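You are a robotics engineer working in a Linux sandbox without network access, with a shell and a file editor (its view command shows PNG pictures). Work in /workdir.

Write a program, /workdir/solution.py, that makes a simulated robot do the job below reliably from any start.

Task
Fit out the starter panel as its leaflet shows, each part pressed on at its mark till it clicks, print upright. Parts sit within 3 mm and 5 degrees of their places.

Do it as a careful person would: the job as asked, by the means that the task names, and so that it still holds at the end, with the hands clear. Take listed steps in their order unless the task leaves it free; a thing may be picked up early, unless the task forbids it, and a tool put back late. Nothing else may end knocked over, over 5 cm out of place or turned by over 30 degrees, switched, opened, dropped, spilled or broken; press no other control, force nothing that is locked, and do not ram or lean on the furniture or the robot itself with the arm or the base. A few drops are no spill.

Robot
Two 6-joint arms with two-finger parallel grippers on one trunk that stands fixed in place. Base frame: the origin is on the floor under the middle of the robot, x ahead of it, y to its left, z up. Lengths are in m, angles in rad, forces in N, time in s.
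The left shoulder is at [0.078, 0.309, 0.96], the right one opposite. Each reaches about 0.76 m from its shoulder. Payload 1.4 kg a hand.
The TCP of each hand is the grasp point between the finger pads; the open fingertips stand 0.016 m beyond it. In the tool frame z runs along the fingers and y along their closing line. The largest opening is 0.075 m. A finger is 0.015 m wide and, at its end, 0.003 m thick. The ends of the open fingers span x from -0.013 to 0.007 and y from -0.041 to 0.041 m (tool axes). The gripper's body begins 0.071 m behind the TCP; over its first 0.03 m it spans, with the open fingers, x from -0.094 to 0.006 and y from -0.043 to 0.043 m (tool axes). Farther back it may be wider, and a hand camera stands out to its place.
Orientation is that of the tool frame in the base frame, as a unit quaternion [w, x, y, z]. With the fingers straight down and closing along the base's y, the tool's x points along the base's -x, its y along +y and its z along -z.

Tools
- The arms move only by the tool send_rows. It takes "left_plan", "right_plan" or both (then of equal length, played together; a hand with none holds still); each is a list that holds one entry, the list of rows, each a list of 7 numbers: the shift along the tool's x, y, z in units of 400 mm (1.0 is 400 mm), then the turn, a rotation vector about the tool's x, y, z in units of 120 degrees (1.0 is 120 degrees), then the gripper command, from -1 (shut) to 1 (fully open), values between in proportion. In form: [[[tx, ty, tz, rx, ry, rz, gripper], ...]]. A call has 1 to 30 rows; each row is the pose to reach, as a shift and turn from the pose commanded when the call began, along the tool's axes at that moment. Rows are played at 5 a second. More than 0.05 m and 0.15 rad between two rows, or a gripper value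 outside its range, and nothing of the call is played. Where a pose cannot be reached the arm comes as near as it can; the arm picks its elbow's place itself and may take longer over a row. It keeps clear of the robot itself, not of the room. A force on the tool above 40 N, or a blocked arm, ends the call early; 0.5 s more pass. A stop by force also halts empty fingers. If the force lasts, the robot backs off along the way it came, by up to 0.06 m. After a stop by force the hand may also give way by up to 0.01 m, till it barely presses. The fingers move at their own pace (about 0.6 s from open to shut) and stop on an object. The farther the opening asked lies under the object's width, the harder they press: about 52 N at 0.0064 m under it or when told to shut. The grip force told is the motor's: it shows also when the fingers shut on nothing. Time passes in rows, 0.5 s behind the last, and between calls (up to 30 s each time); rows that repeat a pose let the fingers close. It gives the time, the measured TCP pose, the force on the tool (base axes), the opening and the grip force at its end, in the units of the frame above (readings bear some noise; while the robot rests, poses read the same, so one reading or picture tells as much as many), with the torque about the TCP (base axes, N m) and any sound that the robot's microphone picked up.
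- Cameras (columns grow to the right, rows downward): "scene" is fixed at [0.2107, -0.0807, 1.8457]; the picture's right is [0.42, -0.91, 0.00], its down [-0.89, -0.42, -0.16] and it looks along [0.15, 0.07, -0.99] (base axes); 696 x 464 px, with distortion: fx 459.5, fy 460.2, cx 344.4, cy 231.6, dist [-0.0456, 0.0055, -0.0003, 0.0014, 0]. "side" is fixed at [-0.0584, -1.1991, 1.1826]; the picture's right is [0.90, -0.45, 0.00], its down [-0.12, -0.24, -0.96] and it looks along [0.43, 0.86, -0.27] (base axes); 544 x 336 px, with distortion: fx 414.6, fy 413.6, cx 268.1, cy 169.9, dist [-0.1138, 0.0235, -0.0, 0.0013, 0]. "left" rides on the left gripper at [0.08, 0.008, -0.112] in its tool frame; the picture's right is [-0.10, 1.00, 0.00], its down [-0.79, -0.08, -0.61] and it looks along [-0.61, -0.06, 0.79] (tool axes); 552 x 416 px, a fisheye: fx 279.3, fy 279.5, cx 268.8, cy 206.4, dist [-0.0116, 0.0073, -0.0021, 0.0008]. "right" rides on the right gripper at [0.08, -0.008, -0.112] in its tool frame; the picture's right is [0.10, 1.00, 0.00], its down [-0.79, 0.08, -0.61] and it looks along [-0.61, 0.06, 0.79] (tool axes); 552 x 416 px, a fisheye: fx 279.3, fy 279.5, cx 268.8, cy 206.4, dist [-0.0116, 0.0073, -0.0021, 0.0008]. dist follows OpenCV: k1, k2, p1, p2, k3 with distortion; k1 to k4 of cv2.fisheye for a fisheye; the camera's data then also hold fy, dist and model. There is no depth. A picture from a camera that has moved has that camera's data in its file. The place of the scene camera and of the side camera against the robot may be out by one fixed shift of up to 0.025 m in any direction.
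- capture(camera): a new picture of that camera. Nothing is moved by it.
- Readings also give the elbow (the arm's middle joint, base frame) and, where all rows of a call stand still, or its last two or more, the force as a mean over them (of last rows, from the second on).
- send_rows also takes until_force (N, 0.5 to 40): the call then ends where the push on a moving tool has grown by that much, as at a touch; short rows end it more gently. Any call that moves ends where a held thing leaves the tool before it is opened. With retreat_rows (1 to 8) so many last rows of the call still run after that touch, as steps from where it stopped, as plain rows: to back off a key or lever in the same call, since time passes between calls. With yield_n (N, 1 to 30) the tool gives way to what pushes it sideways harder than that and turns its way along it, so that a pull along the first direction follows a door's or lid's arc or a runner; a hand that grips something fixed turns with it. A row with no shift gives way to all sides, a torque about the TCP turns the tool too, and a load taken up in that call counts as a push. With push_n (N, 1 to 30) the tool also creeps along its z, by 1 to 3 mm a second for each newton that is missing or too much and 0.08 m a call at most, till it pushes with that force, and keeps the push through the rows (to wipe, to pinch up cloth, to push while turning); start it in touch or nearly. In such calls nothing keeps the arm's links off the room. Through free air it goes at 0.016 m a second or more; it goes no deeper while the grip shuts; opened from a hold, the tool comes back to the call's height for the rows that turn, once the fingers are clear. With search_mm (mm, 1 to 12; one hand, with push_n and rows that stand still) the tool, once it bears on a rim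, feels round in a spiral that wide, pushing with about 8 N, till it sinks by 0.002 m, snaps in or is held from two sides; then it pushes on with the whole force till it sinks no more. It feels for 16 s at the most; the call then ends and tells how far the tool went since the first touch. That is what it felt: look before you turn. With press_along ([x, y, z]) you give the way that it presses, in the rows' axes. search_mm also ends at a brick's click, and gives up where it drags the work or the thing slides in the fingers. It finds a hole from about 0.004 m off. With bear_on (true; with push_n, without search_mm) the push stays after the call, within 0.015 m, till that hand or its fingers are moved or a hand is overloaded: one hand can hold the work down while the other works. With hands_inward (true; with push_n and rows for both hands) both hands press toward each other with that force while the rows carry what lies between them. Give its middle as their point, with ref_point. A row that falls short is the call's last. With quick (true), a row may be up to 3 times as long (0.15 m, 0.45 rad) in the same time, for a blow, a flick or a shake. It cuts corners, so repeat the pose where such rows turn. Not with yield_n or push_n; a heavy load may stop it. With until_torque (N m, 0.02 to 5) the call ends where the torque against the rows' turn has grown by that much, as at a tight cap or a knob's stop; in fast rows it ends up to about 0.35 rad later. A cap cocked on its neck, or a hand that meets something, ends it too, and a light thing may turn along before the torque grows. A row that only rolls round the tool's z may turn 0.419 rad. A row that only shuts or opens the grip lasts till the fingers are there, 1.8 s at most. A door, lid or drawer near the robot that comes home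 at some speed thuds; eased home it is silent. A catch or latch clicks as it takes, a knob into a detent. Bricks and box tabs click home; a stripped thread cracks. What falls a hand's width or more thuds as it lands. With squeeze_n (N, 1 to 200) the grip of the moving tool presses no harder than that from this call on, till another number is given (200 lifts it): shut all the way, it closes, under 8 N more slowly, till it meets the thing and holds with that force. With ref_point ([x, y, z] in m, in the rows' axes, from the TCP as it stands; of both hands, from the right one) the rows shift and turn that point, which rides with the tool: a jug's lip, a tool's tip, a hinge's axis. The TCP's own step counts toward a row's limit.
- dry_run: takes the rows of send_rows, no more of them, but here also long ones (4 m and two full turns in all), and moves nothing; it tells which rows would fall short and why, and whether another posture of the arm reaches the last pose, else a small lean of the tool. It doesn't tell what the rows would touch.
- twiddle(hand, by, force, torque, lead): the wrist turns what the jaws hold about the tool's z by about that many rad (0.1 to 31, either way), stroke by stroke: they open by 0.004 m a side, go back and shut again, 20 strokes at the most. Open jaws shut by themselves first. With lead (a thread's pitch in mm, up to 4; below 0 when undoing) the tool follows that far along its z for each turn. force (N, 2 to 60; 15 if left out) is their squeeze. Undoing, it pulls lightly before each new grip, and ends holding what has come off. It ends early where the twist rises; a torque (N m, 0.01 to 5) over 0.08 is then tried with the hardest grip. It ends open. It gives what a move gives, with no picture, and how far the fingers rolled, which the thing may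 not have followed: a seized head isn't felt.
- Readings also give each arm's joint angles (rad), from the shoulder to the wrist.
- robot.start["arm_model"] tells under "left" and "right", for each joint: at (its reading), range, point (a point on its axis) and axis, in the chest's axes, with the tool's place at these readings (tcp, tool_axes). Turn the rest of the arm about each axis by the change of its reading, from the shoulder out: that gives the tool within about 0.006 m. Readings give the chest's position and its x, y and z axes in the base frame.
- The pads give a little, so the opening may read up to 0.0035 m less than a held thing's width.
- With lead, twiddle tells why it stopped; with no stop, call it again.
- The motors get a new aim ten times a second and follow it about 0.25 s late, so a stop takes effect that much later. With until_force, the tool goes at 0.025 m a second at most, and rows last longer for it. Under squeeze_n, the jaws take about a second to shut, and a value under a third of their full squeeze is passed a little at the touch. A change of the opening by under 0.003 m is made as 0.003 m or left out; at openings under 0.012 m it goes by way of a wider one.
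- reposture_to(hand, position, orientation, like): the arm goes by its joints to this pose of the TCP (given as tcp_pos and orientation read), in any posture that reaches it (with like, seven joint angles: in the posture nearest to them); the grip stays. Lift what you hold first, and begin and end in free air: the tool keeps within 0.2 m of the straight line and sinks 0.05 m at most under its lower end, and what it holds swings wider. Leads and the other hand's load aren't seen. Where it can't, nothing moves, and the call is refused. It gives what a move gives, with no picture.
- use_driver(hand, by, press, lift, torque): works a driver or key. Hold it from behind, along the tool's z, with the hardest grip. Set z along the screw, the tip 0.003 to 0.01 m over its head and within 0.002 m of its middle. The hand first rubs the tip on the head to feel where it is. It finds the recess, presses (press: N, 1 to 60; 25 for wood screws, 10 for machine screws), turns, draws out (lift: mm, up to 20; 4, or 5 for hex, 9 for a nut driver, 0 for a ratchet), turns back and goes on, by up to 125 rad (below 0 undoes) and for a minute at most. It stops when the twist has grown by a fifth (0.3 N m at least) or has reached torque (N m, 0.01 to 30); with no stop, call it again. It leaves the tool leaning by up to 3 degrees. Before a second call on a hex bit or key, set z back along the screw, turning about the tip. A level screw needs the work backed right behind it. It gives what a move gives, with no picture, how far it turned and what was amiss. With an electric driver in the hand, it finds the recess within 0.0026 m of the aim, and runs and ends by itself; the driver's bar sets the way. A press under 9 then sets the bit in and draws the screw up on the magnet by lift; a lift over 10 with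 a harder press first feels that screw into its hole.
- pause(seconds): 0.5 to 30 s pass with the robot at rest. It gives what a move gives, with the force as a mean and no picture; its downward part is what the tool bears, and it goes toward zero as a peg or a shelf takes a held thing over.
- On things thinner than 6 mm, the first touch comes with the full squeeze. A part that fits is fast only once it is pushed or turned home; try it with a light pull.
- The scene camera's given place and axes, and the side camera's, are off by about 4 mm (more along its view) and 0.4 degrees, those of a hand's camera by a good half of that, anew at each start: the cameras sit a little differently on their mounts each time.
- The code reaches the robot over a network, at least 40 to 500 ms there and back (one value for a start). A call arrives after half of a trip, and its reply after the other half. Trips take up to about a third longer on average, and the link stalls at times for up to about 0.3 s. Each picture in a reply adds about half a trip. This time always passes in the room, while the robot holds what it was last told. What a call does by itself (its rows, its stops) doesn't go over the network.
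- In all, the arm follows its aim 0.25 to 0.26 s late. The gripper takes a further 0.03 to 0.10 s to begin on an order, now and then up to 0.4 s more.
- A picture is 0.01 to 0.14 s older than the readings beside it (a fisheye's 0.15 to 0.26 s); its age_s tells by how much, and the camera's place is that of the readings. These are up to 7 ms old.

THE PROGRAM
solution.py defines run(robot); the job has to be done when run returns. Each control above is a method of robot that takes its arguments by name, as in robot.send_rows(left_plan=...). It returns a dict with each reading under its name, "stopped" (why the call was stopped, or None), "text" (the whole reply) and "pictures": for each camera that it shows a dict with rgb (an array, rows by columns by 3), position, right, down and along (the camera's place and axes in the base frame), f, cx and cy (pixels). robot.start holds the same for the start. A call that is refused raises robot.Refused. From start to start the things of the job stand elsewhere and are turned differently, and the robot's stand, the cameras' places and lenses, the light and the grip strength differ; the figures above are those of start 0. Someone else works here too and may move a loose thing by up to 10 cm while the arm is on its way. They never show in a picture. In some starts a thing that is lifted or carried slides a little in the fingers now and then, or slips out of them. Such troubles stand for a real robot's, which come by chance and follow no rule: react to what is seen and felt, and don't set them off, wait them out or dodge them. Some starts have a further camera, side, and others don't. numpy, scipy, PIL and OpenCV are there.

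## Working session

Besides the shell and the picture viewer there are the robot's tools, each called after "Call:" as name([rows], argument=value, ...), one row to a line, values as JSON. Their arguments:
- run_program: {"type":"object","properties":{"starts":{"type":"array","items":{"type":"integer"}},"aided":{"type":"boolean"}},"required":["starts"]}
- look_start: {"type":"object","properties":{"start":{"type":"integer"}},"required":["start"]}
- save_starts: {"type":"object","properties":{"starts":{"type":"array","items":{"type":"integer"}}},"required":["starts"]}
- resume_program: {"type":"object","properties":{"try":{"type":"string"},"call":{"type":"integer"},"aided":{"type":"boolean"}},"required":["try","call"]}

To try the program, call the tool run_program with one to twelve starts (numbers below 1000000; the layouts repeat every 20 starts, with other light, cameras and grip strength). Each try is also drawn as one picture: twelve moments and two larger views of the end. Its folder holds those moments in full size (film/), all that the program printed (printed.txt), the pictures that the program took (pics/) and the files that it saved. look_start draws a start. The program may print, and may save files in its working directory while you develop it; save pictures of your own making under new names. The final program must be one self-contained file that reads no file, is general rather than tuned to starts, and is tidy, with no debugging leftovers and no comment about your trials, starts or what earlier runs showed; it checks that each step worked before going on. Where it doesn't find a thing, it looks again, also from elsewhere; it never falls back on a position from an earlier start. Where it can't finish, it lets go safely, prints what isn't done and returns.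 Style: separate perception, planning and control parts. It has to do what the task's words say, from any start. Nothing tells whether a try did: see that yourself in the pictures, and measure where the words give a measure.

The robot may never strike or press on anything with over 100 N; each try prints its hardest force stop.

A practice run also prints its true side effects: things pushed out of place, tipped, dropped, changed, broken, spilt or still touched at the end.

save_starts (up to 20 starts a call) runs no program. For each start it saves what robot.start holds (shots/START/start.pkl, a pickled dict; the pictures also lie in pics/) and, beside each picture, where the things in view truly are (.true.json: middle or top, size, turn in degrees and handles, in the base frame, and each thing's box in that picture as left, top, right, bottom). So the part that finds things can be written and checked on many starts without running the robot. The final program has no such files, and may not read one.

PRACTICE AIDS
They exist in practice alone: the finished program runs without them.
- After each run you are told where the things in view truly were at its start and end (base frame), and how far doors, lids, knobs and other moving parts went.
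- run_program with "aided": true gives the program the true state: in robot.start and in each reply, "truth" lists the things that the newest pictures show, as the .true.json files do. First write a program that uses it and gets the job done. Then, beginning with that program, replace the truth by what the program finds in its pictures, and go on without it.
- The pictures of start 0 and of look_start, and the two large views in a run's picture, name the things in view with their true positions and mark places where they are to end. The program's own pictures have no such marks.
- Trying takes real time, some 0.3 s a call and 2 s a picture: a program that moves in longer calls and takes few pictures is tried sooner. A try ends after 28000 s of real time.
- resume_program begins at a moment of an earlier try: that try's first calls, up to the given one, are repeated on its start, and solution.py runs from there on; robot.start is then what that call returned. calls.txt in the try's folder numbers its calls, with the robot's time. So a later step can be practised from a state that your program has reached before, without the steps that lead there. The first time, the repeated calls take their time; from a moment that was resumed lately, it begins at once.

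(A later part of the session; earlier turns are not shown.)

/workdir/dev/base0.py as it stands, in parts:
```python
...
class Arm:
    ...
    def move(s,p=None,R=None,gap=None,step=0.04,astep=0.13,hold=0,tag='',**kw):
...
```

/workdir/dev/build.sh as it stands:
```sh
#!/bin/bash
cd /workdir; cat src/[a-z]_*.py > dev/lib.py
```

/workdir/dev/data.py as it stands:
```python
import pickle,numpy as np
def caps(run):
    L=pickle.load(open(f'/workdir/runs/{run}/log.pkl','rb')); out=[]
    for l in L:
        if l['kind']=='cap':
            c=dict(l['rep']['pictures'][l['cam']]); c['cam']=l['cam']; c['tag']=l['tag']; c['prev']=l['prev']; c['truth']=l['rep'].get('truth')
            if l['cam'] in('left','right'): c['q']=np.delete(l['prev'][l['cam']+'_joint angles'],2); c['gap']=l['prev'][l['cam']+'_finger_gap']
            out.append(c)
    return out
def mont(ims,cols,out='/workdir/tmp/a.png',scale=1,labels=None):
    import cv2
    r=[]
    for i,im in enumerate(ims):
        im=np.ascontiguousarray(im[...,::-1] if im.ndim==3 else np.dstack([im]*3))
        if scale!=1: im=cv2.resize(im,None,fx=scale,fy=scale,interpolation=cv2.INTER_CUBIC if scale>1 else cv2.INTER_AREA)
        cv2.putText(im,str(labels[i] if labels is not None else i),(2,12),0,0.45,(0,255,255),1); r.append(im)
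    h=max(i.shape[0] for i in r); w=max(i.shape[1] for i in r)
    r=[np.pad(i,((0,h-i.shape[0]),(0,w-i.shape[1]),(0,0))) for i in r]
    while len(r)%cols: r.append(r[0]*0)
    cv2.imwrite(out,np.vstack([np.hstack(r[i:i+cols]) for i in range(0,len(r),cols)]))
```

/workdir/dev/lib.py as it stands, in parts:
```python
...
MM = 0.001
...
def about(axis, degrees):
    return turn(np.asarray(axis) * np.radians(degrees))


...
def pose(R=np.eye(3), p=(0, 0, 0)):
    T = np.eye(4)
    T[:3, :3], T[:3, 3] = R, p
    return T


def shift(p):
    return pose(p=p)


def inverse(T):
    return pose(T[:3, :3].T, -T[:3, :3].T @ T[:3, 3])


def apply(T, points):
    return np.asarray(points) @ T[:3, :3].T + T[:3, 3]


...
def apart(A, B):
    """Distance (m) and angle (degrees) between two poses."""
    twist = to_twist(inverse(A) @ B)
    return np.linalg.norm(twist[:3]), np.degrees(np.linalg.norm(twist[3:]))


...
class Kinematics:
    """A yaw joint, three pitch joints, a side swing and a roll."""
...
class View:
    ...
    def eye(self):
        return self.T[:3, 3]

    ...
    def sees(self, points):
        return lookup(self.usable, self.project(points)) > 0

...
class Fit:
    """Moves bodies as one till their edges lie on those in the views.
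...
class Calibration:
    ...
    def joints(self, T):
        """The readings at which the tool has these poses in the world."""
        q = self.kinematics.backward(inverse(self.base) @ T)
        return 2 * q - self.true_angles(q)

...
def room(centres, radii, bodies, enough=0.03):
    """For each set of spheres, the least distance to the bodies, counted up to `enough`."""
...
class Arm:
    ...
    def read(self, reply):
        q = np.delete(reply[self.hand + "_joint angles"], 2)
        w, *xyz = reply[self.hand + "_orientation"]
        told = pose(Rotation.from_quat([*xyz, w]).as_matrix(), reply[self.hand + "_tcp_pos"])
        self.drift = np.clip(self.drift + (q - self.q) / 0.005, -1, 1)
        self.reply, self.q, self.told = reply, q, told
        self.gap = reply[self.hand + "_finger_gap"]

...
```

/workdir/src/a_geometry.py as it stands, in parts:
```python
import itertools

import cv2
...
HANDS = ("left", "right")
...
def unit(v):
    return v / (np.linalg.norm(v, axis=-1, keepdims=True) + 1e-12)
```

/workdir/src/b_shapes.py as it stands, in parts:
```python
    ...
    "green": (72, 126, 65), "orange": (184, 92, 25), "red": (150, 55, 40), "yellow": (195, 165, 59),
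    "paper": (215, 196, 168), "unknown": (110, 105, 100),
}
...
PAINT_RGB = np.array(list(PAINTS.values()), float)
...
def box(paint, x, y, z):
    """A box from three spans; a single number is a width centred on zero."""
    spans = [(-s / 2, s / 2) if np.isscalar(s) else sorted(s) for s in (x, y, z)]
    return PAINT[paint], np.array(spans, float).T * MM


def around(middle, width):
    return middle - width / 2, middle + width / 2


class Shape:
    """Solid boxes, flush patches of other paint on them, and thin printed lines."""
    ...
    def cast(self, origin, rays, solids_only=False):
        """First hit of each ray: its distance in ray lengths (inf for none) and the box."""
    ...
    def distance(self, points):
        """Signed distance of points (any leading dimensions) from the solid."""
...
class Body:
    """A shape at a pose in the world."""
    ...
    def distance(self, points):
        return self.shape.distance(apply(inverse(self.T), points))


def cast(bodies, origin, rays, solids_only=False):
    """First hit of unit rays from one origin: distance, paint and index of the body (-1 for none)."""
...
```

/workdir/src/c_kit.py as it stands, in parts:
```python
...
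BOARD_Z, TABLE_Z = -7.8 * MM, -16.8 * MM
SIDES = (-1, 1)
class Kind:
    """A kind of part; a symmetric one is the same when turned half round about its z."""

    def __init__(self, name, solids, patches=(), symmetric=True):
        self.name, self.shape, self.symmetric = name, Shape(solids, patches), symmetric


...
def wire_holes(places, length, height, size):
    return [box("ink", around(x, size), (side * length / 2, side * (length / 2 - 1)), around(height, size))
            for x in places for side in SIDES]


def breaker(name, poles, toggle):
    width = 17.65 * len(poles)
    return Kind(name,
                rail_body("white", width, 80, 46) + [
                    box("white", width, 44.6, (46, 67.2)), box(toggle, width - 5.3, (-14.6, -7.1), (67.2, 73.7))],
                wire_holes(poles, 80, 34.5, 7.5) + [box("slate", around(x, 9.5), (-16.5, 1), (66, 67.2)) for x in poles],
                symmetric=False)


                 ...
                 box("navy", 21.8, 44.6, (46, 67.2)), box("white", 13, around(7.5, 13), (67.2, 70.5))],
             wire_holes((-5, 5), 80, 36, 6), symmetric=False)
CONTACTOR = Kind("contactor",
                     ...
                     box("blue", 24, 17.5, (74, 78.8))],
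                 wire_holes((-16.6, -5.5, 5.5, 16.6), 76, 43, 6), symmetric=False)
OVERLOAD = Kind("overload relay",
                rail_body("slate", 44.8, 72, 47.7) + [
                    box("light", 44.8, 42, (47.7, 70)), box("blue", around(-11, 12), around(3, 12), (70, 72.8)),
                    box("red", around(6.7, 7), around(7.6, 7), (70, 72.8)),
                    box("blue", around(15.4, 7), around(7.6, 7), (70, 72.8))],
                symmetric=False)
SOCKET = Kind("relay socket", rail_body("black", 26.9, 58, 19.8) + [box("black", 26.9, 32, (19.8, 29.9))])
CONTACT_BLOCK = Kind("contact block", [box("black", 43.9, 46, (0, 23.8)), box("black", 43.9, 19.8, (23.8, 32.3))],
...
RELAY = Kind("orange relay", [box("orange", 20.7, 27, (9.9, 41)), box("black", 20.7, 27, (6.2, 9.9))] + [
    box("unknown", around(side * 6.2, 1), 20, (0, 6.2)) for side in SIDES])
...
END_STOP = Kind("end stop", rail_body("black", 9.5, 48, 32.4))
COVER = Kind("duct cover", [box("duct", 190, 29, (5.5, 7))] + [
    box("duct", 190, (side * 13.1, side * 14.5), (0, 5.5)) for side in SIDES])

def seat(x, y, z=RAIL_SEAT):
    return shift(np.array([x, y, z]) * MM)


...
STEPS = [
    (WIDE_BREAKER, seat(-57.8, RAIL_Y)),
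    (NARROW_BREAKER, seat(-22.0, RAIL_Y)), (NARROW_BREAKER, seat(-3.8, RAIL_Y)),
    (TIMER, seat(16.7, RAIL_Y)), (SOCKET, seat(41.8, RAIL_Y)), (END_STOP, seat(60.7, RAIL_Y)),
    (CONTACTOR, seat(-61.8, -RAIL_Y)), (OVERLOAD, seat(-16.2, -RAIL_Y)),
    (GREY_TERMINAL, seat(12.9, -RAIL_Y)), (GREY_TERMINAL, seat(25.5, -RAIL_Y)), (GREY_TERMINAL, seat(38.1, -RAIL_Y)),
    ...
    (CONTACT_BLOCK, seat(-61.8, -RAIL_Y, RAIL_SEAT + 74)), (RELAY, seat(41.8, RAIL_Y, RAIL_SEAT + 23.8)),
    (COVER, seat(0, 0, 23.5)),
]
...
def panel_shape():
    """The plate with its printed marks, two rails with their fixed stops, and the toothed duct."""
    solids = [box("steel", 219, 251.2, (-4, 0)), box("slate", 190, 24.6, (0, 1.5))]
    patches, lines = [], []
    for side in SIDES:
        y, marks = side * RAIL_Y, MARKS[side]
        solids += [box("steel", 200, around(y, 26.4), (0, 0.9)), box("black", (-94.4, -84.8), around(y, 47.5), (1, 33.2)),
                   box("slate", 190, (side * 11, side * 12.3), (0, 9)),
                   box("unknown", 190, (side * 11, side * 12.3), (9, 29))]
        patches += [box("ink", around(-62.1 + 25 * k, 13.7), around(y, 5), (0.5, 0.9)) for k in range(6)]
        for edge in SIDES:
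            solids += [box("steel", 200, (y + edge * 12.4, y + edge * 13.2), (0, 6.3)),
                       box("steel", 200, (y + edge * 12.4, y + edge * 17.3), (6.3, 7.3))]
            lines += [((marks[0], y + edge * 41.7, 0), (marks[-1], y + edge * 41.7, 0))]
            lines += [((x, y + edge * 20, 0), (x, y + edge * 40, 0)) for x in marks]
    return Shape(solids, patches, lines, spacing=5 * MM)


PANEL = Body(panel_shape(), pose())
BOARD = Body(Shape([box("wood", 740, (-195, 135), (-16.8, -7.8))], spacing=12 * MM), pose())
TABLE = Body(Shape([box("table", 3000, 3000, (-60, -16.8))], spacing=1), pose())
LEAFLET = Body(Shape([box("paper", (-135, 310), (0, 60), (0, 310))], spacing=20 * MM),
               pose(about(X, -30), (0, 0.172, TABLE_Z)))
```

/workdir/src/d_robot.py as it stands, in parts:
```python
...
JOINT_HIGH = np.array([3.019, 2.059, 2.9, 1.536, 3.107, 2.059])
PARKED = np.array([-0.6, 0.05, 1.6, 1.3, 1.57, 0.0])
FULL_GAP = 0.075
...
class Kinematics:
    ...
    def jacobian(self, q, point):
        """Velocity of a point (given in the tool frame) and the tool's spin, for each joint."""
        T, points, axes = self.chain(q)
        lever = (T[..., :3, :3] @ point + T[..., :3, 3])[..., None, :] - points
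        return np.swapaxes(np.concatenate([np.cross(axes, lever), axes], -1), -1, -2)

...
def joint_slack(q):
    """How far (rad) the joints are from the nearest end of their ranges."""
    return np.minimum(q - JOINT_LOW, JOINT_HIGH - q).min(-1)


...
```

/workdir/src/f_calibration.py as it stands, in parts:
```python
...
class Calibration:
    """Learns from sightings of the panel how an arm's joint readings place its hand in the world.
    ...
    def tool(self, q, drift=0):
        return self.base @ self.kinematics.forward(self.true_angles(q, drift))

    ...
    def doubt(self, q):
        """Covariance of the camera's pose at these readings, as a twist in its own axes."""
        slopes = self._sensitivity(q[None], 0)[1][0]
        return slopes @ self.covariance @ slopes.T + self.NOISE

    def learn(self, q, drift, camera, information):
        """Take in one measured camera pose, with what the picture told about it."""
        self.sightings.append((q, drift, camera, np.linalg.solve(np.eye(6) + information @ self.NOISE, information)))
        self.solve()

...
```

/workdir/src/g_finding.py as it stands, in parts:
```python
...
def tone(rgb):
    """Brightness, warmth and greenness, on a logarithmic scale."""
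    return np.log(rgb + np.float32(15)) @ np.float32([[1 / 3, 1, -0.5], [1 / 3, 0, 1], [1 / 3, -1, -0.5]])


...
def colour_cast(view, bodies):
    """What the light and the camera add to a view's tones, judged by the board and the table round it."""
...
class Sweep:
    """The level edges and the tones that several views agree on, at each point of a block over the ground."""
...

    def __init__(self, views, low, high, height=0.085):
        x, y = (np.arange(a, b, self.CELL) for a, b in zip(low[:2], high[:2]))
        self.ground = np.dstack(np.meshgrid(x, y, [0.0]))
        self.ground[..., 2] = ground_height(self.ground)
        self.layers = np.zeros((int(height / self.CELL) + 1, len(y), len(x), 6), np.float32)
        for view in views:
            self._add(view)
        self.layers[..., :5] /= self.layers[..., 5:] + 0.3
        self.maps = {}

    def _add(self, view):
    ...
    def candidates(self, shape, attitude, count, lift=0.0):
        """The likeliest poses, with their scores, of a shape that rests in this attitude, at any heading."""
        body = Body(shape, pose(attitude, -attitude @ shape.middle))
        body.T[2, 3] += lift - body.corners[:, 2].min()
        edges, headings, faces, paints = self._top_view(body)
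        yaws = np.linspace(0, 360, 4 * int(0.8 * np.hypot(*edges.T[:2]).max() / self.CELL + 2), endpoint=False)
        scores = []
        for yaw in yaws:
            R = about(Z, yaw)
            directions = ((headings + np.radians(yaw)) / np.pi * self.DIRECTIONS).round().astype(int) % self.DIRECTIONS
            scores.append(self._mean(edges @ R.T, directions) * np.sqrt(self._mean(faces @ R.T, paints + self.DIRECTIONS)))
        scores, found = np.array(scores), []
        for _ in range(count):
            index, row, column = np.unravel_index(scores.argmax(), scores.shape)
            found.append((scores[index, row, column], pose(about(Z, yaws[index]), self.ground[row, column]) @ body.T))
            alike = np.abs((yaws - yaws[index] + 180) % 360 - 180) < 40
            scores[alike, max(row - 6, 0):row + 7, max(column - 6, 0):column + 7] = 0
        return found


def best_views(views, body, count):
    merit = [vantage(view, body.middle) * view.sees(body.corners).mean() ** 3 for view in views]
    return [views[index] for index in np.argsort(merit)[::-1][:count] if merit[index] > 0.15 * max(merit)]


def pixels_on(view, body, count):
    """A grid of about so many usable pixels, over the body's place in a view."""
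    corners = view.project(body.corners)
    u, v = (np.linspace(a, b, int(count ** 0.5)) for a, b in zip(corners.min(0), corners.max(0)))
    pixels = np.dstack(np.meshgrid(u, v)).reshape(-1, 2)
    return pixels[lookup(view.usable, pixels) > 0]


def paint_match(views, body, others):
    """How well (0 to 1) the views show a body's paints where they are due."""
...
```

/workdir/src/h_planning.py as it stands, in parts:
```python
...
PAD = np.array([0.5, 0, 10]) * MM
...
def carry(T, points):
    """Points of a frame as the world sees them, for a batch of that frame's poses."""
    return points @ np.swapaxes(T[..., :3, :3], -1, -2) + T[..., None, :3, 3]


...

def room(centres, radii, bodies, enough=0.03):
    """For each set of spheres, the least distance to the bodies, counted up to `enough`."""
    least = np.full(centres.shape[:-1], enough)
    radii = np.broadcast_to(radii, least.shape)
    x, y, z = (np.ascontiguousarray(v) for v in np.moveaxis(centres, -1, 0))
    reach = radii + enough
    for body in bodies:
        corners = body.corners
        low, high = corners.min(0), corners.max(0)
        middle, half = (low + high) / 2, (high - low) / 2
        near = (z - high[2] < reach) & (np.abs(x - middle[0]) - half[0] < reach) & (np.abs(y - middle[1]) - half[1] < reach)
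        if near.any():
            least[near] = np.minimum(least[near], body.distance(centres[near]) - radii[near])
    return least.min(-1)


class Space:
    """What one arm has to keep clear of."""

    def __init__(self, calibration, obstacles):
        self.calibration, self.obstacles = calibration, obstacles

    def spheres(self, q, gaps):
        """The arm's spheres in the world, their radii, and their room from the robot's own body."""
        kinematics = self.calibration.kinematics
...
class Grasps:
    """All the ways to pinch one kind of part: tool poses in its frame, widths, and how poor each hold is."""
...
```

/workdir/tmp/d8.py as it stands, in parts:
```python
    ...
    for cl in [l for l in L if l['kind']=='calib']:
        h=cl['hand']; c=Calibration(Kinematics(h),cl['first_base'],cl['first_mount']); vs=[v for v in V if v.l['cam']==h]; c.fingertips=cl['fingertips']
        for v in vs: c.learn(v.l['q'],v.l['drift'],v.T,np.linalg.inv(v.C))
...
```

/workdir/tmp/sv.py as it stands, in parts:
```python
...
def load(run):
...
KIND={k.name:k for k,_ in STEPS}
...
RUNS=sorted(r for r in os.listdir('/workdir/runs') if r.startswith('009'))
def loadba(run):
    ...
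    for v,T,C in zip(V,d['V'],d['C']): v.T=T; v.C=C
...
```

View /workdir/tmp/a.png

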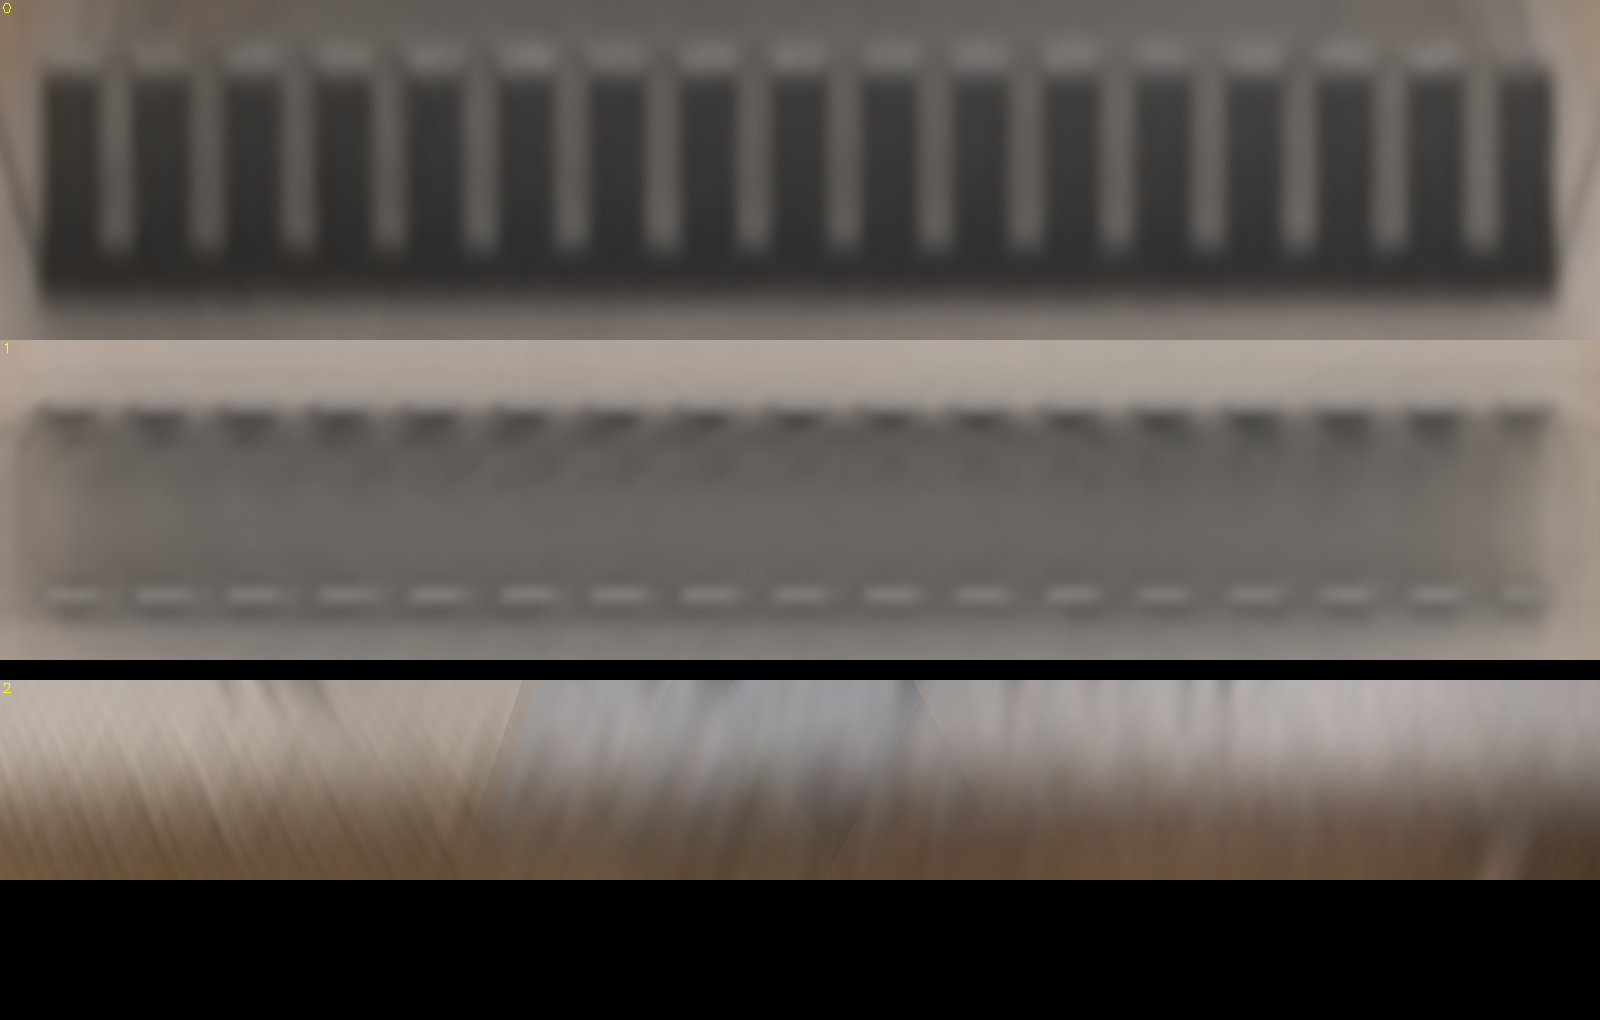

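```bash
cd /workdir && python - <<'E'
s=open('src/c_kit.py').read()
s=s.replace('''    """A kind of part; a symmetric one is the same when turned half round about its z."""

    def __init__(self, name, solids, patches=(), symmetric=True):
        self.name, self.shape, self.symmetric = name, Shape(solids, patches), symmetric
''','''    """A kind of part; a symmetric one has no print and is the same when turned half round about its z."""

    def __init__(self, name, solids, patches=(), words=()):
        self.name, self.shape, self.symmetric = name, Shape(solids, patches), not words
        self.printed = Shape(solids, list(patches) + list(words), spacing=1)


class Part(Body):
    """One part; `facing` sums up the evidence that its pose has the print the right way round."""

    def __init__(self, kind, T):
        super().__init__(kind.shape, T)
        self.kind, self.facing, self.seated = kind, 0.0, False
''')
s=s.replace('''[box("slate", around(x, 9.5), (-16.5, 1), (66, 67.2)) for x in poles],
                symmetric=False)''','''[box("black", around(x, 9.5), (-16.5, 1), (66, 67.2)) for x in poles],
                [box("grey", 13, (12.5, 16), (66, 67.2))])''')
s=s.replace('''wire_holes((-5, 5), 80, 36, 6), symmetric=False)''','''wire_holes((-5, 5), 80, 36, 6), [box("grey", 17, (-14.5, -10), (66, 67.2))])''')
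s=s.replace('''76, 43, 6), symmetric=False)''','''76, 43, 6),
                 [box("slate", around(x, 7), (16, 20.3), (73, 74)) for x in (-15.4, -5.1, 5.1, 15.4)]
                 + [box("slate", x, (-18.8, -14.3), (73, 74)) for x in ((-16, 4), (6, 9), (11.3, 15.8))])''')
s=s.replace('''(70, 72.8))],
                symmetric=False)''','''(70, 72.8))],
                words=[box("slate", 33, (-14.5, -10.5), (69, 70))])''')
s=s.replace('''[box("black", 26.9, 32, (19.8, 29.9))])''','''[box("black", 26.9, 32, (19.8, 29.9))],
              [box("slot", around(side * 6.5, 2.6), 21, (29, 29.9)) for side in SIDES])''')
s=s.replace('''[box("duct", 190, 29, (5.5, 7))] + [
    box("duct", 190, (side * 13.1, side * 14.5), (0, 5.5))''','''[box("duct", 190, 29.2, (8.4, 10))] + [
    box("duct", 190, (side * 13.1, side * 14.6), (0, 8.4))''')
s=s.replace("seat(0, 0, 23.5)","seat(0, 0, 21.6)").replace("(0, 9)),","(0, 6.5)),").replace("(9, 29))","(6.5, 30))").replace('251.2, (-4, 0)','251.2, (-3, 0)')
a=s.index('LEAFLET = ')
s=s[:a]+'''LEAFLET = Shape([box("paper", 420, (0, 2), (0, 297)), box("unknown", 330, (2, 110), (0, 200))], spacing=12 * MM)
HALF_TURN = pose(about(Z, 180))
'''
open('src/c_kit.py','w').write(s)
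s=open('src/b_shapes.py').read()
s=s.replace('"paper": (215, 196, 168),','"slot": (12, 11, 10), "paper": (215, 196, 168),')
open('src/b_shapes.py','w').write(s)
s=open('src/f_calibration.py').read()
a=s.index('    SIGMA = '); b=s.index('    NOISE')
s=s[:a]+'''    SIGMA = np.array([0.02, 0.02, 0.02, 0.005, 0.008, 0.02] + [0.015, 0.012, 0.012, 0.04, 0.03, 0.045]
                     + [0.003] * 3 + [0.005] * 3 + [1e-4, 0.001, 0.0015, 0.01, 0.008, 0.008] + [0.003] * 6)
'''+s[b:]
open('src/f_calibration.py','w').write(s)
s=open('src/g_finding.py').read()
s=s.replace("def __init__(self, views, low, high, height=0.085):","def __init__(self, views, low, high, taken, height=0.085):")
s=s.replace("        self.maps = {}\n","        self.maps, self.taken = {}, taken\n")
s=s.replace("        scores, found = np.array(scores), []\n","        free = room(self.ground[..., None, :] + body.middle, 0, self.taken) > min(shape.size.min() / 2, 0.012) - 2 * MM\n        scores, found = np.array(scores) * free, []\n")
s+='''

def facing_evidence(views, part, others):
    """Above zero where the views show the part as posed rather than turned half round."""
    evidence = 0.0
    for view in views:
        pixels = pixels_on(view, part, 9000)
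        if len(pixels) < 100:
            continue
        rays = view.rays(pixels)
        posed, turned = (cast([Body(part.kind.printed, T)] + others, view.eye, rays)[1]
                         for T in (part.T, part.T @ HALF_TURN))
        differ = (posed != turned) & (np.minimum(posed, turned) >= 0)
        area = len(np.unique(pixels[differ].round(), axis=0))
        if area < 20:
            continue
        seen = tone(cv2.remap(view.rgb, pixels[None, differ].astype(np.float32), None, cv2.INTER_LINEAR)[0]) - view.cast
        misfits = []
        for paints in (posed[differ], turned[differ]):
            error = seen - tone(PAINT_RGB[paints])
            misfits.append(error[:, 0].var() + (error[:, 1:] ** 2 @ (1, 3)).mean() + 0.01)
        evidence += np.log(misfits[1] / misfits[0]) * min(area / 150, 1)
    return evidence


def orient(views, part, others):
    """Turn a part's pose half round if that is how the views show it."""
    if not part.kind.symmetric:
        part.facing += facing_evidence(views, part, others)
        if part.facing < 0:
            part.T, part.facing = part.T @ HALF_TURN, -part.facing


def nearby(body, others, reach=0.1):
    return [other for other in others if other is not body and other.distance(body.middle) < body.shape.radius + reach]


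def overlap(body, others):
    """How deep a body lies in the others; below zero, how far it is from them."""
    points = apply(body.T, np.vstack([body.shape.edge_points, 0.7 * body.shape.edge_points + 0.3 * body.shape.middle]))
    return -min([other.distance(points).min() for other in nearby(body, others, 0.02)] + [0.02])


def verify(views, part, others, doubt=1.0):
    """Fit a part that is about right to its best views; gives how well (0 to 1) they bear it out."""
    views, others = best_views(views, part, 4), nearby(part, others)
    for scale in (doubt, 0.4):
        fit = Fit(views, [part], others, shift(part.middle), scale * np.array([2 * MM, 2 * MM, 3 * MM, 0.1, 0.1, 0.07]))
        part.T = fit.G @ part.T
        if fit.match < 0.3:
            break
    afloat = max(abs(overlap(part, others)) - 2.5 * MM, 0)
    return fit.match * paint_match(views, part, others) ** 0.5 * np.exp(-afloat / (10 * MM))


def find_parts(views, kinds, known, low, high, attitudes, lifts=(0.0,), least=0.36):
    """Search a stretch of the table for one part of each listed kind, beside the bodies already known."""
    sweep = Sweep(views, low, high, [body for body in known if body not in (BOARD, TABLE)], 0.085 + max(lifts))
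    trials = []
    for kind in dict.fromkeys(kinds):
        count = 2 * kinds.count(kind) + 3
        candidates = [candidate for attitude in attitudes(kind) for lift in lifts
                      for candidate in sweep.candidates(kind.shape, attitude, count, lift)]
        for _, T in sorted(candidates, key=lambda candidate: -candidate[0])[:count + len(candidates) // 12]:
            part = Part(kind, T)
            trials.append((verify(views, part, known), part))
    found = []
    find_parts.trials = trials
    for merit, part in sorted(trials, key=lambda trial: -trial[0]):
        wanted = sum(other.kind is part.kind for other in found) < kinds.count(part.kind)
        if merit > least and wanted and max(overlap(part, found), overlap(part, known) - 2 * MM) < 3 * MM:
            found.append(part)
    for part in found:
        orient(best_views(views, part, 6), part, nearby(part, known + found))
        part.merit = verify(views, part, known + found, 0.4)
    return found


def usual_attitudes(kind):
    """Standing, and lying on a side."""
    return [np.eye(3), about(Y, 90), about(Y, -90)][:1 if kind is COVER else 2 if kind.symmetric else 3] + (
        [about(X, 90)] if kind is RELAY else [])


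def find_leaflet(views):
    guesses = [Body(LEAFLET, pose(about(X, -30), (x, y, TABLE_Z + 6 * MM)))
               for x in (-0.12, -0.06, 0, 0.06, 0.12) for y in (0.18, 0.23, 0.28)]
    views = sorted(views, key=lambda view: -view.sees(apply(guesses[7].T, LEAFLET.edge_points)).mean())[:8]
    best = (0.5, None)
    for body in guesses:
        for scale in (1, 0.3):
            fit = Fit(views, [body], [TABLE], shift(body.T[:3, 3]), scale * np.array([0.02, 0.015, 0.002, 0.01, 0.005, 0.08]))
            body.T = fit.G @ body.T
        if fit.match > best[0]:
            best = (fit.match, body)
    return best[1]
'''
open('src/g_finding.py','w').write(s)
E
bash dev/build.sh; cat >> tmp/sv.py <<'E'
def replay(run,show=False):
    V,B,L=loadba(run); o=[]
    for cl in [l for l in L if l['kind']=='calib']:
        h=cl['hand']; c=Calibration(Kinematics(h),shift(.02*Z)@cl['first_base'],cl['first_mount'])
        for v in [v for v in V if v.l['cam']==h]:
            Tb=v.T; q,d=v.l['q'],v.l['drift']; v.T=c.tool(q,d)@c.mount
            f=Fit([v],[PANEL,BOARD],[TABLE],v.T,2*c.doubt(q))
            if f.match>.45: v.T=inverse(f.G)@v.T; c.learn(q,d,v.T,f.information)
            o.append('%.0f(%.0f)'%(np.linalg.norm(apply(v.T,[0,-.1,.27])-apply(Tb,[0,-.1,.27]))*1000,f.match*100)); v.cast=colour_cast(v,[PANEL,BOARD,TABLE])
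    if show: print(*o)
    return V,B,L
E
cat > tmp/d9.py <<'E'
from sv import *
for run in RUNS[int(sys.argv[1])::2]:
    V,B,L=replay(run,run in RUNS[:4]); t=time.time(); lf=find_leaflet(V); B.append(Part(COVER,shift((-.225,-.145,BOARD_Z))))
    P=find_parts(V,[k for k,_ in STEPS],[PANEL,BOARD,TABLE,lf],(-.5,-.26),(.53,.28),usual_attitudes); o=[]
    def err(p):
        b=min([b for b in B if b.kind is p.kind],key=lambda b:np.linalg.norm(b.middle-p.middle)); return np.linalg.norm(b.middle-p.middle)*1000,min(apart(b.T,p.T)[1],apart(b.T,p.T@HALF_TURN)[1])
    E=np.array([err(p) for p in P]); F=sorted([(round(float(m),2),p.kind.name,int(err(p)[0]),int(err(p)[1])) for m,p in find_parts.trials if err(p)[0]>8 or err(p)[1]>20])[::-1]
    print(run,len(P),'%.0fs'%(time.time()-t),'maxerr',E.max(0).round(1),P[E[:,1].argmax()].kind.name,'low',sorted([(round(float(p.merit),2),p.kind.name) for p in P])[:2],'\n    false',F[:3],'facing',[(p.kind.name[:4],round(float(p.facing),1)) for p in P if not p.kind.symmetric],flush=True)
E
python tmp/d9.py 0 & python tmp/d9.py 1; wait
```

```text
Traceback (most recent call last):
  File "/workdir/tmp/d9.py", line 1, in <module>
    from sv import *
  File "/workdir/tmp/sv.py", line 3, in <module>
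    from lib import *
  File "/workdir/dev/lib.py", line 248, in <module>
    WIDE_BREAKER = breaker("wide breaker", (-17.7, 0, 17.7), "red")
  File "/workdir/dev/lib.py", line 236, in breaker
    return Kind(name,
  File "/workdir/dev/lib.py", line 212, in __init__
    self.printed = Shape(solids, list(patches) + list(words), spacing=1)
                   ~~~~~^^^^^^^^^^^^^^^^^^^^^^^^^^^^^^^^^^^^^^^^^^^^^^^^
  File "/workdir/dev/lib.py", line 105, in __init__
    self._sample_edges(lines, spacing)
    ~~~~~~~~~~~~~~~~~~^^^^^^^^^^^^^^^^
  File "/workdir/dev/lib.py", line 124, in _sample_edges
    u, v = (0.1 * MM * np.eye(3)[(axes + k) % 3] for k in (1, 2))
    ^^^^
  File "/workdir/dev/lib.py", line 124, in <genexpr>
    u, v = (0.1 * MM * np.eye(3)[(axes + k) % 3] for k in (1, 2))
                       ~~~~~~~~~^^^^^^^^^^^^^^^^
IndexError: arrays used as indices must be of integer (or boolean) type
Traceback (most recent call last):
  File "/workdir/tmp/d9.py", line 1, in <module>
    from sv import *
  File "/workdir/tmp/sv.py", line 3, in <module>
    from lib import *
  File "/workdir/dev/lib.py", line 248, in <module>
    WIDE_BREAKER = breaker("wide breaker", (-17.7, 0, 17.7), "red")
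  File "/workdir/dev/lib.py", line 236, in breaker
    return Kind(name,
  File "/workdir/dev/lib.py", line 212, in __init__
    self.printed = Shape(solids, list(patches) + list(words), spacing=1)
                   ~~~~~^^^^^^^^^^^^^^^^^^^^^^^^^^^^^^^^^^^^^^^^^^^^^^^^
  File "/workdir/dev/lib.py", line 105, in __init__
    self._sample_edges(lines, spacing)
    ~~~~~~~~~~~~~~~~~~^^^^^^^^^^^^^^^^
  File "/workdir/dev/lib.py", line 124, in _sample_edges
    u, v = (0.1 * MM * np.eye(3)[(axes + k) % 3] for k in (1, 2))
    ^^^^
  File "/workdir/dev/lib.py", line 124, in <genexpr>
    u, v = (0.1 * MM * np.eye(3)[(axes + k) % 3] for k in (1, 2))
                       ~~~~~~~~~^^^^^^^^^^^^^^^^
IndexError: arrays used as indices must be of integer (or boolean) type
```

```bash
cd /workdir && sed -i 's/list(patches) + list(words), spacing=1)/list(patches) + list(words))/' src/c_kit.py; bash dev/build.sh; (python tmp/d9.py 0 2>&1 | tail -14) & (python tmp/d9.py 1 2>&1 | tail -14); wait
```

```text
0(87) 0(85) 0(87) 0(84) 0(85) 1(74) 0(84) 0(86) 0(82) 1(81) 1(76) 0(78) 0(75) 1(78) 0(82) 0(81) 0(88) 0(86) 0(84) 0(85) 0(84) 0(77) 0(71) 1(67) 3(82) 1(71) 1(59)
009_start21 17 23s maxerr [ 3.3 89.1] orange relay low [(0.55, 'end stop'), (0.56, 'overload relay')] 
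    false [(0.69, 'orange relay', 3, 89), (0.68, 'duct cover', 20, 1), (0.67, 'duct cover', 20, 1)] facing [('narr', 16.1), ('wide', 8.0), ('cont', 4.2), ('narr', 16.1), ('time', 3.9), ('over', 9.8)]
0(87) 0(81) 0(85) 0(87) 0(86) 0(83) 1(70) 0(81) 0(86) 0(82) 1(81) 1(78) 1(73) 1(75) 0(80) 0(78) 0(74) 0(86) 1(85) 0(85) 1(88) 0(81) 0(78) 0(66) 0(61) 1(54) 1(55) 1(59)
009_start23 17 22s maxerr [28.5  4.9] duct cover low [(0.47, 'blue terminal'), (0.58, 'green terminal')] 
    false [(0.86, 'duct cover', 28, 4), (0.86, 'duct cover', 28, 4), (0.7, 'duct cover', 50, 5)] facing [('cont', 3.5), ('wide', 8.1), ('narr', 15.9), ('over', 8.6), ('narr', 18.5), ('time', 0.7)]
009_start27 17 23s maxerr [1.1 3.8] end stop low [(0.56, 'blue terminal'), (0.6, 'contact block')] 
    false [(0.68, 'duct cover', 18, 1), (0.67, 'duct cover', 21, 1), (0.66, 'duct cover', 23, 1)] facing [('cont', 3.8), ('wide', 7.2), ('time', 0.2), ('narr', 12.8), ('over', 2.4), ('narr', 19.1)]
009_start32 17 21s maxerr [36.3  8.8] duct cover low [(0.5, 'green terminal'), (0.51, 'timer')] 
    false [(0.86, 'duct cover', 36, 8), (0.86, 'duct cover', 36, 8), (0.64, 'duct cover', 17, 8)] facing [('over', 0.7), ('narr', 18.2), ('narr', 15.9), ('cont', 3.2), ('wide', 7.4), ('time', 10.6)]
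009_start37 17 21s maxerr [2.5 4.2] orange relay low [(0.52, 'grey terminal'), (0.58, 'orange relay')] 
    false [(0.68, 'duct cover', 19, 1), (0.67, 'duct cover', 21, 1), (0.66, 'duct cover', 22, 1)] facing [('cont', 3.9), ('narr', 16.1), ('time', 0.2), ('wide', 7.0), ('narr', 18.5), ('over', 6.9)]
0(86) 0(88) 0(86) 0(87) 0(85) 0(86) 1(66) 1(78) 0(84) 0(77) 0(78) 4(88) 2(71) 2(74) 0(81) 0(82) 0(82) 0(86) 0(88) 0(85) 1(84) 1(86) 1(72) 0(68) 1(69) 1(64) 2(55) 0(64)
009_start20 17 24s maxerr [2.7 4.5] end stop low [(0.47, 'timer'), (0.57, 'orange relay')] 
    false [(0.69, 'duct cover', 23, 0), (0.62, 'duct cover', 19, 2), (0.6, 'duct cover', 21, 2)] facing [('wide', 1.9), ('cont', 4.5), ('narr', 12.1), ('over', 6.6), ('narr', 17.7), ('time', 10.5)]
0(69) 0(82) 0(84) 0(85) 0(84) 0(83) 1(77) 0(84) 0(85) 0(81) 0(82) 1(83) 0(79) 0(76) 1(75) 1(85) 0(88) 0(83) 0(82) 0(84) 0(83) 0(81) 0(73) 0(75) 2(78) 0(72) 0(61)
009_start22 17 23s maxerr [0.9 2.9] green terminal low [(0.48, 'blue terminal'), (0.53, 'timer')] 
    false [(0.72, 'duct cover', 18, 1), (0.7, 'duct cover', 21, 1), (0.69, 'duct cover', 22, 1)] facing [('narr', 18.9), ('narr', 16.2), ('cont', 3.7), ('wide', 3.5), ('over', 10.4), ('time', 10.4)]
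009_start25 17 21s maxerr [1.7 2.7] orange relay low [(0.57, 'end stop'), (0.59, 'blue terminal')] 
    false [(0.69, 'duct cover', 19, 5), (0.68, 'duct cover', 21, 5), (0.6, 'duct cover', 22, 3)] facing [('cont', 3.5), ('wide', 2.1), ('over', 1.5), ('narr', 17.7), ('time', 5.5), ('narr', 15.0)]
009_start30 17 22s maxerr [131.6   8.3] duct cover low [(0.53, 'green terminal'), (0.57, 'grey terminal')] 
    false [(0.83, 'duct cover', 131, 8), (0.83, 'duct cover', 131, 8), (0.65, 'duct cover', 152, 9)] facing [('wide', 3.7), ('narr', 15.1), ('cont', 4.4), ('over', 6.9), ('time', 0.8), ('narr', 14.1)]
009_start34 17 22s maxerr [ 2.2 89.8] orange relay low [(0.45, 'green terminal'), (0.47, 'blue terminal')] 
    false [(0.69, 'duct cover', 18, 1), (0.68, 'duct cover', 23, 1), (0.67, 'duct cover', 21, 1)] facing [('wide', 3.5), ('narr', 15.6), ('narr', 16.0), ('cont', 3.8), ('over', 10.8), ('time', 11.2)]
```

```bash
cd /workdir && cat > src/i_regrasp.py <<'E'


# =============================================================================
# Planning: which hand takes a part how, and where it sets it down to take it anew
# =============================================================================

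HOVER = 0.05
JAW_ROOM = 14 * MM
HARDEST_PRESS = 32.0
Move = collections.namedtuple("Move", "hand grasp width destination final cost")


def way_out(tools):
    """Upwards, as nearly as the open fingers can leave a part that way."""
    closing = tools[..., :3, 1]
    return unit(Z - closing * closing[..., 2:])


def pressing_aims(calibration, q, point, force):
    """The aims with which soft joints at q put a force on a point of the tool frame."""
    torques = (force @ calibration.base[:3, :3]) @ calibration.kinematics.jacobian(q, point)[..., :3, :]
    return q + torques / JOINT_STIFFNESS


class Planner:
    """Finds the easiest chain of picks and set-downs that brings one part to a goal."""

    MOVE_COST = 2.0

    def __init__(self, calibrations, obstacles, part):
        self.spaces = {hand: Space(calibrations[hand], obstacles) for hand in HANDS}
        self.obstacles, self.part, self.grasps = obstacles, part, grasps_of(part.kind)

    def strain(self, hand, tools, widths, pressing=False, grace=0.0):
        """How awkward each tool pose is for an arm; infinite where it can't be had."""
        space = self.spaces[hand]
        calibration = space.calibration
        strain = np.full(len(tools), np.inf)
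        index = np.flatnonzero((tools[:, 2, 2] < -0.2) & (np.abs(tools[:, 2, 1]) < 0.7))
        above = tools[index]
        above[:, :3, 3] += HOVER * way_out(above)
        q, q_above = calibration.joints(tools[index]), calibration.joints(above)
        slack = np.minimum(joint_slack(q), joint_slack(q_above) + 0.03)
        if pressing:
            slack = np.minimum(slack, joint_slack(pressing_aims(calibration, q, PAD, -HARDEST_PRESS * Z)) + 0.08)
        keep = slack > 0.09 - 10 * grace
        if keep.any():
            index, q, q_above, slack = index[keep], q[keep], q_above[keep], slack[keep]
            centres, radii, own = space.spheres(q, widths[index] + JAW_ROOM)
            low = own < 0.04
            if low.any():
                own[low] = np.minimum(own[low], space.spheres(q_above[low], widths[index][low] + JAW_ROOM)[2])
            ground = room(centres, radii, [BOARD, TABLE], 0.012)
            things = np.minimum(own - 0.01, room(centres, radii, self.obstacles, 0.018))
            cost = (np.exp(-ground / (3 * MM)) + 2.5 * np.exp(-things / (4 * MM)) + 2 * np.exp(-slack / 0.15)
                    + (5 if pressing else 1.5) * (1 + tools[index, 2, 2]))
            strain[index] = np.where(np.minimum(ground, things - 0.5 * MM) > -grace, cost, np.inf)
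        return strain

    def _table(self, hand, poses, columns, pressing=False):
        """Strain of the chosen grasps (a mask) on the part at each pose."""
        table = np.full((len(poses), len(columns)), np.inf, np.float32)
        index = np.flatnonzero(columns)
        batch = 2500 // (len(index) + 1) + 1
        for first in range(0, len(poses) if len(index) else 0, batch):
            tools = poses[first:first + batch, None] @ self.grasps.T[index]
            strain = self.strain(hand, tools.reshape(-1, 4, 4), np.tile(self.grasps.width[index], len(tools)), pressing)
            table[first:first + batch, index] = strain.reshape(len(tools), -1)
        if pressing:
            table += 80 * np.hypot(*carry(self.grasps.T, PAD[None])[:, 0, :2].T)
        return table

    def resting_poses(self, attitudes, count=12):
        """Poses on free spots of the board, and how cramped each is."""
        shape = self.part.shape
        spots = np.array([(x, y, BOARD_Z) for x in np.arange(-0.33, 0.331, 0.015) for y in np.arange(-0.165, 0.1, 0.015)])
        free = room(spots[:, None] + 0.01 * Z, 0, self.obstacles, 0.1)
        merit = np.minimum(free, 0.08) - 0.1 * np.hypot(np.abs(spots[:, 0]) - 0.22, spots[:, 1] + 0.03)
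        poses = []
        for number in range(count):
            spot = spots[merit.argmax()]
            merit[np.linalg.norm(spots - spot, axis=1) < 0.07] = -1
            for attitude, yaw in itertools.product(attitudes, range(10 * (number % 3), 360, 30)):
                T = pose(about(Z, yaw) @ attitude, spot) @ shift(-shape.middle)
                poses.append(shift((BOARD_Z - apply(T, shape.corners)[:, 2].min()) * Z) @ T)
        poses = np.array(poses)
        points = carry(poses, shape.edge_points[::3])
        gaps = room(points, 0, self.obstacles)
        keep = (gaps > 8 * MM) & (BOARD.distance(points * (1.01, 1.02, 0) + BOARD_Z * Z).max(1) < 0.1 * MM)
        return poses[keep], 3 * np.exp(-gaps[keep] / (8 * MM))

    def plan(self, goals, pressing=True, held=None):
        """The next Move towards one of the goal poses, or None.  `held` is a Move that is under way."""
        count = len(self.grasps.T)
        holds = self.grasps.cost + self.MOVE_COST
        ends = {hand: self._table(hand, goals, np.ones(count, bool), pressing) for hand in HANDS}
        starts = {hand: self._table(hand, self.part.T[None], np.full(count, not held))[0] + holds for hand in HANDS}

        def first_move(poses, tables, to_go, final):
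            if held:
                costs = to_go + self.strain(held.hand, poses @ held.grasp, np.full(len(poses), held.width),
                                            final and pressing, 4 * MM)
                return held._replace(destination=poses[costs.argmin()], final=final, cost=costs.min() + self.MOVE_COST)
            moves = []
            for hand in HANDS:
                costs = starts[hand] + tables[hand] + to_go[:, None]
                row, column = np.unravel_index(costs.argmin(), costs.shape)
                moves.append(Move(hand, self.grasps.T[column], self.grasps.width[column], poses[row], final, costs.min()))
            return min(moves, key=lambda move: move.cost)

        best = first_move(goals, ends, np.zeros(len(goals)), True)
        floor = min(ends[hand].min() for hand in HANDS) + (self.MOVE_COST if held else min(map(np.min, starts.values())))
        lying = [about(axis, angle) for axis in (X, Y) for angle in (90, -90)] + [about(X, 180)]
        now = max(lying, key=lambda attitude: attitude[2] @ self.part.T[2, :3])
        for stops, attitudes in ((1, [np.eye(3)]), (2, [np.eye(3), now]), (3, [np.eye(3)] + lying[:4])):
            if np.isinf(floor) or best.cost < floor + stops * (self.MOVE_COST + 2.5):
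                break
            poses, cramped = self.resting_poses(attitudes)
            if not len(poses):
                continue
            tables = {hand: self._table(hand, poses, np.isfinite(starts[hand]) | np.isfinite(ends[hand]).any(0) | (stops > 1))
                      for hand in HANDS}
            onward = {hand: ends[hand].min(0) for hand in HANDS}
            for _ in range(stops):
                to_go = cramped + np.min([(tables[hand] + (holds + onward[hand])).min(1) for hand in HANDS], 0)
                onward = {hand: np.minimum(onward[hand], (tables[hand] + to_go[:, None]).min(0)) for hand in HANDS}
            best = min(best, first_move(poses, tables, to_go, False), key=lambda move: move.cost)
        return best if np.isfinite(best.cost) else None
E
python - <<'E'
s=open('src/a_geometry.py').read().replace("import itertools\n","import collections\nimport functools\nimport itertools\n"); open('src/a_geometry.py','w').write(s)
s=open('src/d_robot.py').read().replace("PARKED =","JOINT_STIFFNESS = np.array([80.0, 80, 80, 10, 10, 10])\nPARKED =",1); open('src/d_robot.py','w').write(s)
s=open('src/h_planning.py').read()
s+='''

@functools.lru_cache(maxsize=None)
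def grasps_of(kind):
    return Grasps(kind.shape)
'''
a=s.index("def room("); b=s.index("class Space")
s=s[:a]+'''def room(centres, radii, bodies, enough=0.03):
    """For each set of spheres, the least distance to the bodies, counted up to `enough`."""
    least = np.full(centres.shape[:-1], enough)
    points, radii, flat = centres.reshape(-1, 3), np.broadcast_to(radii, least.shape).ravel(), least.reshape(-1)
    bottoms = points[:, 2] - radii - enough
    for body in bodies:
        corners = body.corners
        low, high = corners.min(0), corners.max(0)
        near = np.flatnonzero(bottoms < high[2])
        for k in (0, 1):
            near = near[np.abs(points[near, k] - (low[k] + high[k]) / 2) - radii[near] < enough + (high[k] - low[k]) / 2]
        if len(near):
            flat[near] = np.minimum(flat[near], body.distance(points[near]) - radii[near])
    return least.min(-1)


'''+s[b:]
open('src/h_planning.py','w').write(s)
E
bash dev/build.sh; cat > tmp/p0.py <<'E'
from sv import *
for run in RUNS[int(sys.argv[1])::2]:
    V,B,L=replay(run); lf=find_leaflet(V)
    P=find_parts(V,[k for k,_ in STEPS],[PANEL,BOARD,TABLE,lf],(-.5,-.26),(.53,.28),usual_attitudes); C={}
    for cl in [l for l in L if l['kind']=='calib']:
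        h=cl['hand']; c=Calibration(Kinematics(h),shift(.02*Z)@cl['first_base'],cl['first_mount']); c.fingertips=cl['fingertips']
        for v in V:
            if v.l['cam']==h: c.learn(v.l['q'],v.l['drift'],v.T,np.linalg.inv(v.C))
        C[h]=c
    pickle.dump((C,lf.T,[(p.kind.name,p.T) for p in P]),open(f'tmp/w_{run[-2:]}.pkl','wb'))
E
python tmp/p0.py 0 & python tmp/p0.py 1; wait
cat > tmp/p1.py <<'E'
from sv import *
def lean(T): return np.degrees(np.arctan2(-T[2,0],-T[2,2]))
for n in sys.argv[1:]:
    C,lT,P=pickle.load(open(f'tmp/w_{n}.pkl','rb')); P=[Part(KIND[k],T) for k,T in P]; lf=Body(LEAFLET,lT); t0=time.time(); out=[]
    for kind,seat in STEPS:
        goals=np.array([seat,seat@HALF_TURN][:1+kind.symmetric]); t=time.time()
        def plan(p): return Planner(C,[PANEL,lf]+[o for o in P if o is not p],p).plan(goals)
        part,m=min([(p,plan(p)) for p in P if p.kind is kind and not p.seated],key=lambda x:x[1].cost if x[1] else 1e9); o=kind.name[:9]+('^' if part.T[2,2]>.8 else '_')
        for i in range(5):
            if not m: o+=' FAIL'; break
            o+=' %s%.0f(%d>%d)'%(m.hand[0].upper(),m.cost,lean(part.T@m.grasp),lean(m.destination@m.grasp)); part.T=m.destination
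            if m.final: break
            m=plan(part)
        part.T=seat; part.seated=True; out.append(o)
    print(n,'%.0fs'%(time.time()-t0),' | '.join(out),flush=True)
print({k.name:len(grasps_of(k).T) for k in KIND.values()})
E
python tmp/p1.py 20 & python tmp/p1.py 21; wait
```

```text
20 41s wide brea_ FAIL | narrow br^ L7(44>45) | narrow br^ L7(52>52) | timer^ L7(52>52) | relay soc^ L7(16>14) R4(-7>-7) | end stop^ R5(-7>-7) | contactor^ L3(0>0) | overload ^ R4(14>15) | grey term_ R10(53>-37) | grey term_ R10(1>0) R7(52>-37) | grey term_ R10(-1>0) R6(52>-37) | blue term_ R10(0>0) R6(52>-37) | green ter_ R10(0>0) R6(52>-37) | end stop_ R11(13>0) R7(-37>52) | contact b^ R3(7>7) | orange re_ R9(22>22) R6(-37>52) | duct cove^ R5(22>22)
{'wide breaker': 706, 'narrow breaker': 585, 'timer': 579, 'relay socket': 1450, 'end stop': 1386, 'contactor': 502, 'overload relay': 672, 'grey terminal': 1400, 'blue terminal': 1400, 'green terminal': 1400, 'contact block': 692, 'orange relay': 756, 'duct cover': 604}
21 46s wide brea_ L11(0>0) R7(45>-44) R3(14>14) | narrow br^ L4(22>22) | narrow br^ L4(22>22) | timer_ L8(-23>59) R3(7>7) | relay soc^ R6(0>0) R4(-7>-7) | end stop^ R5(7>7) | contactor^ L3(0>0) | overload ^ R3(14>15) | grey term_ R8(44>-45) | grey term_ R11(0>0) R7(45>-45) | grey term_ R13(45>45) R7(45>-45) | blue term_ R6(-25>52) | green ter_ R10(-13>-15) R6(52>-37) | end stop_ R12(-30>-29) R7(45>-45) | contact b^ R3(8>7) | orange re_ R8(-1>0) R5(52>-37) | duct cove^ L5(7>7)
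{'wide breaker': 706, 'narrow breaker': 585, 'timer': 579, 'relay socket': 1450, 'end stop': 1386, 'contactor': 502, 'overload relay': 672, 'grey terminal': 1400, 'blue terminal': 1400, 'green terminal': 1400, 'contact block': 692, 'orange relay': 756, 'duct cover': 604}
```

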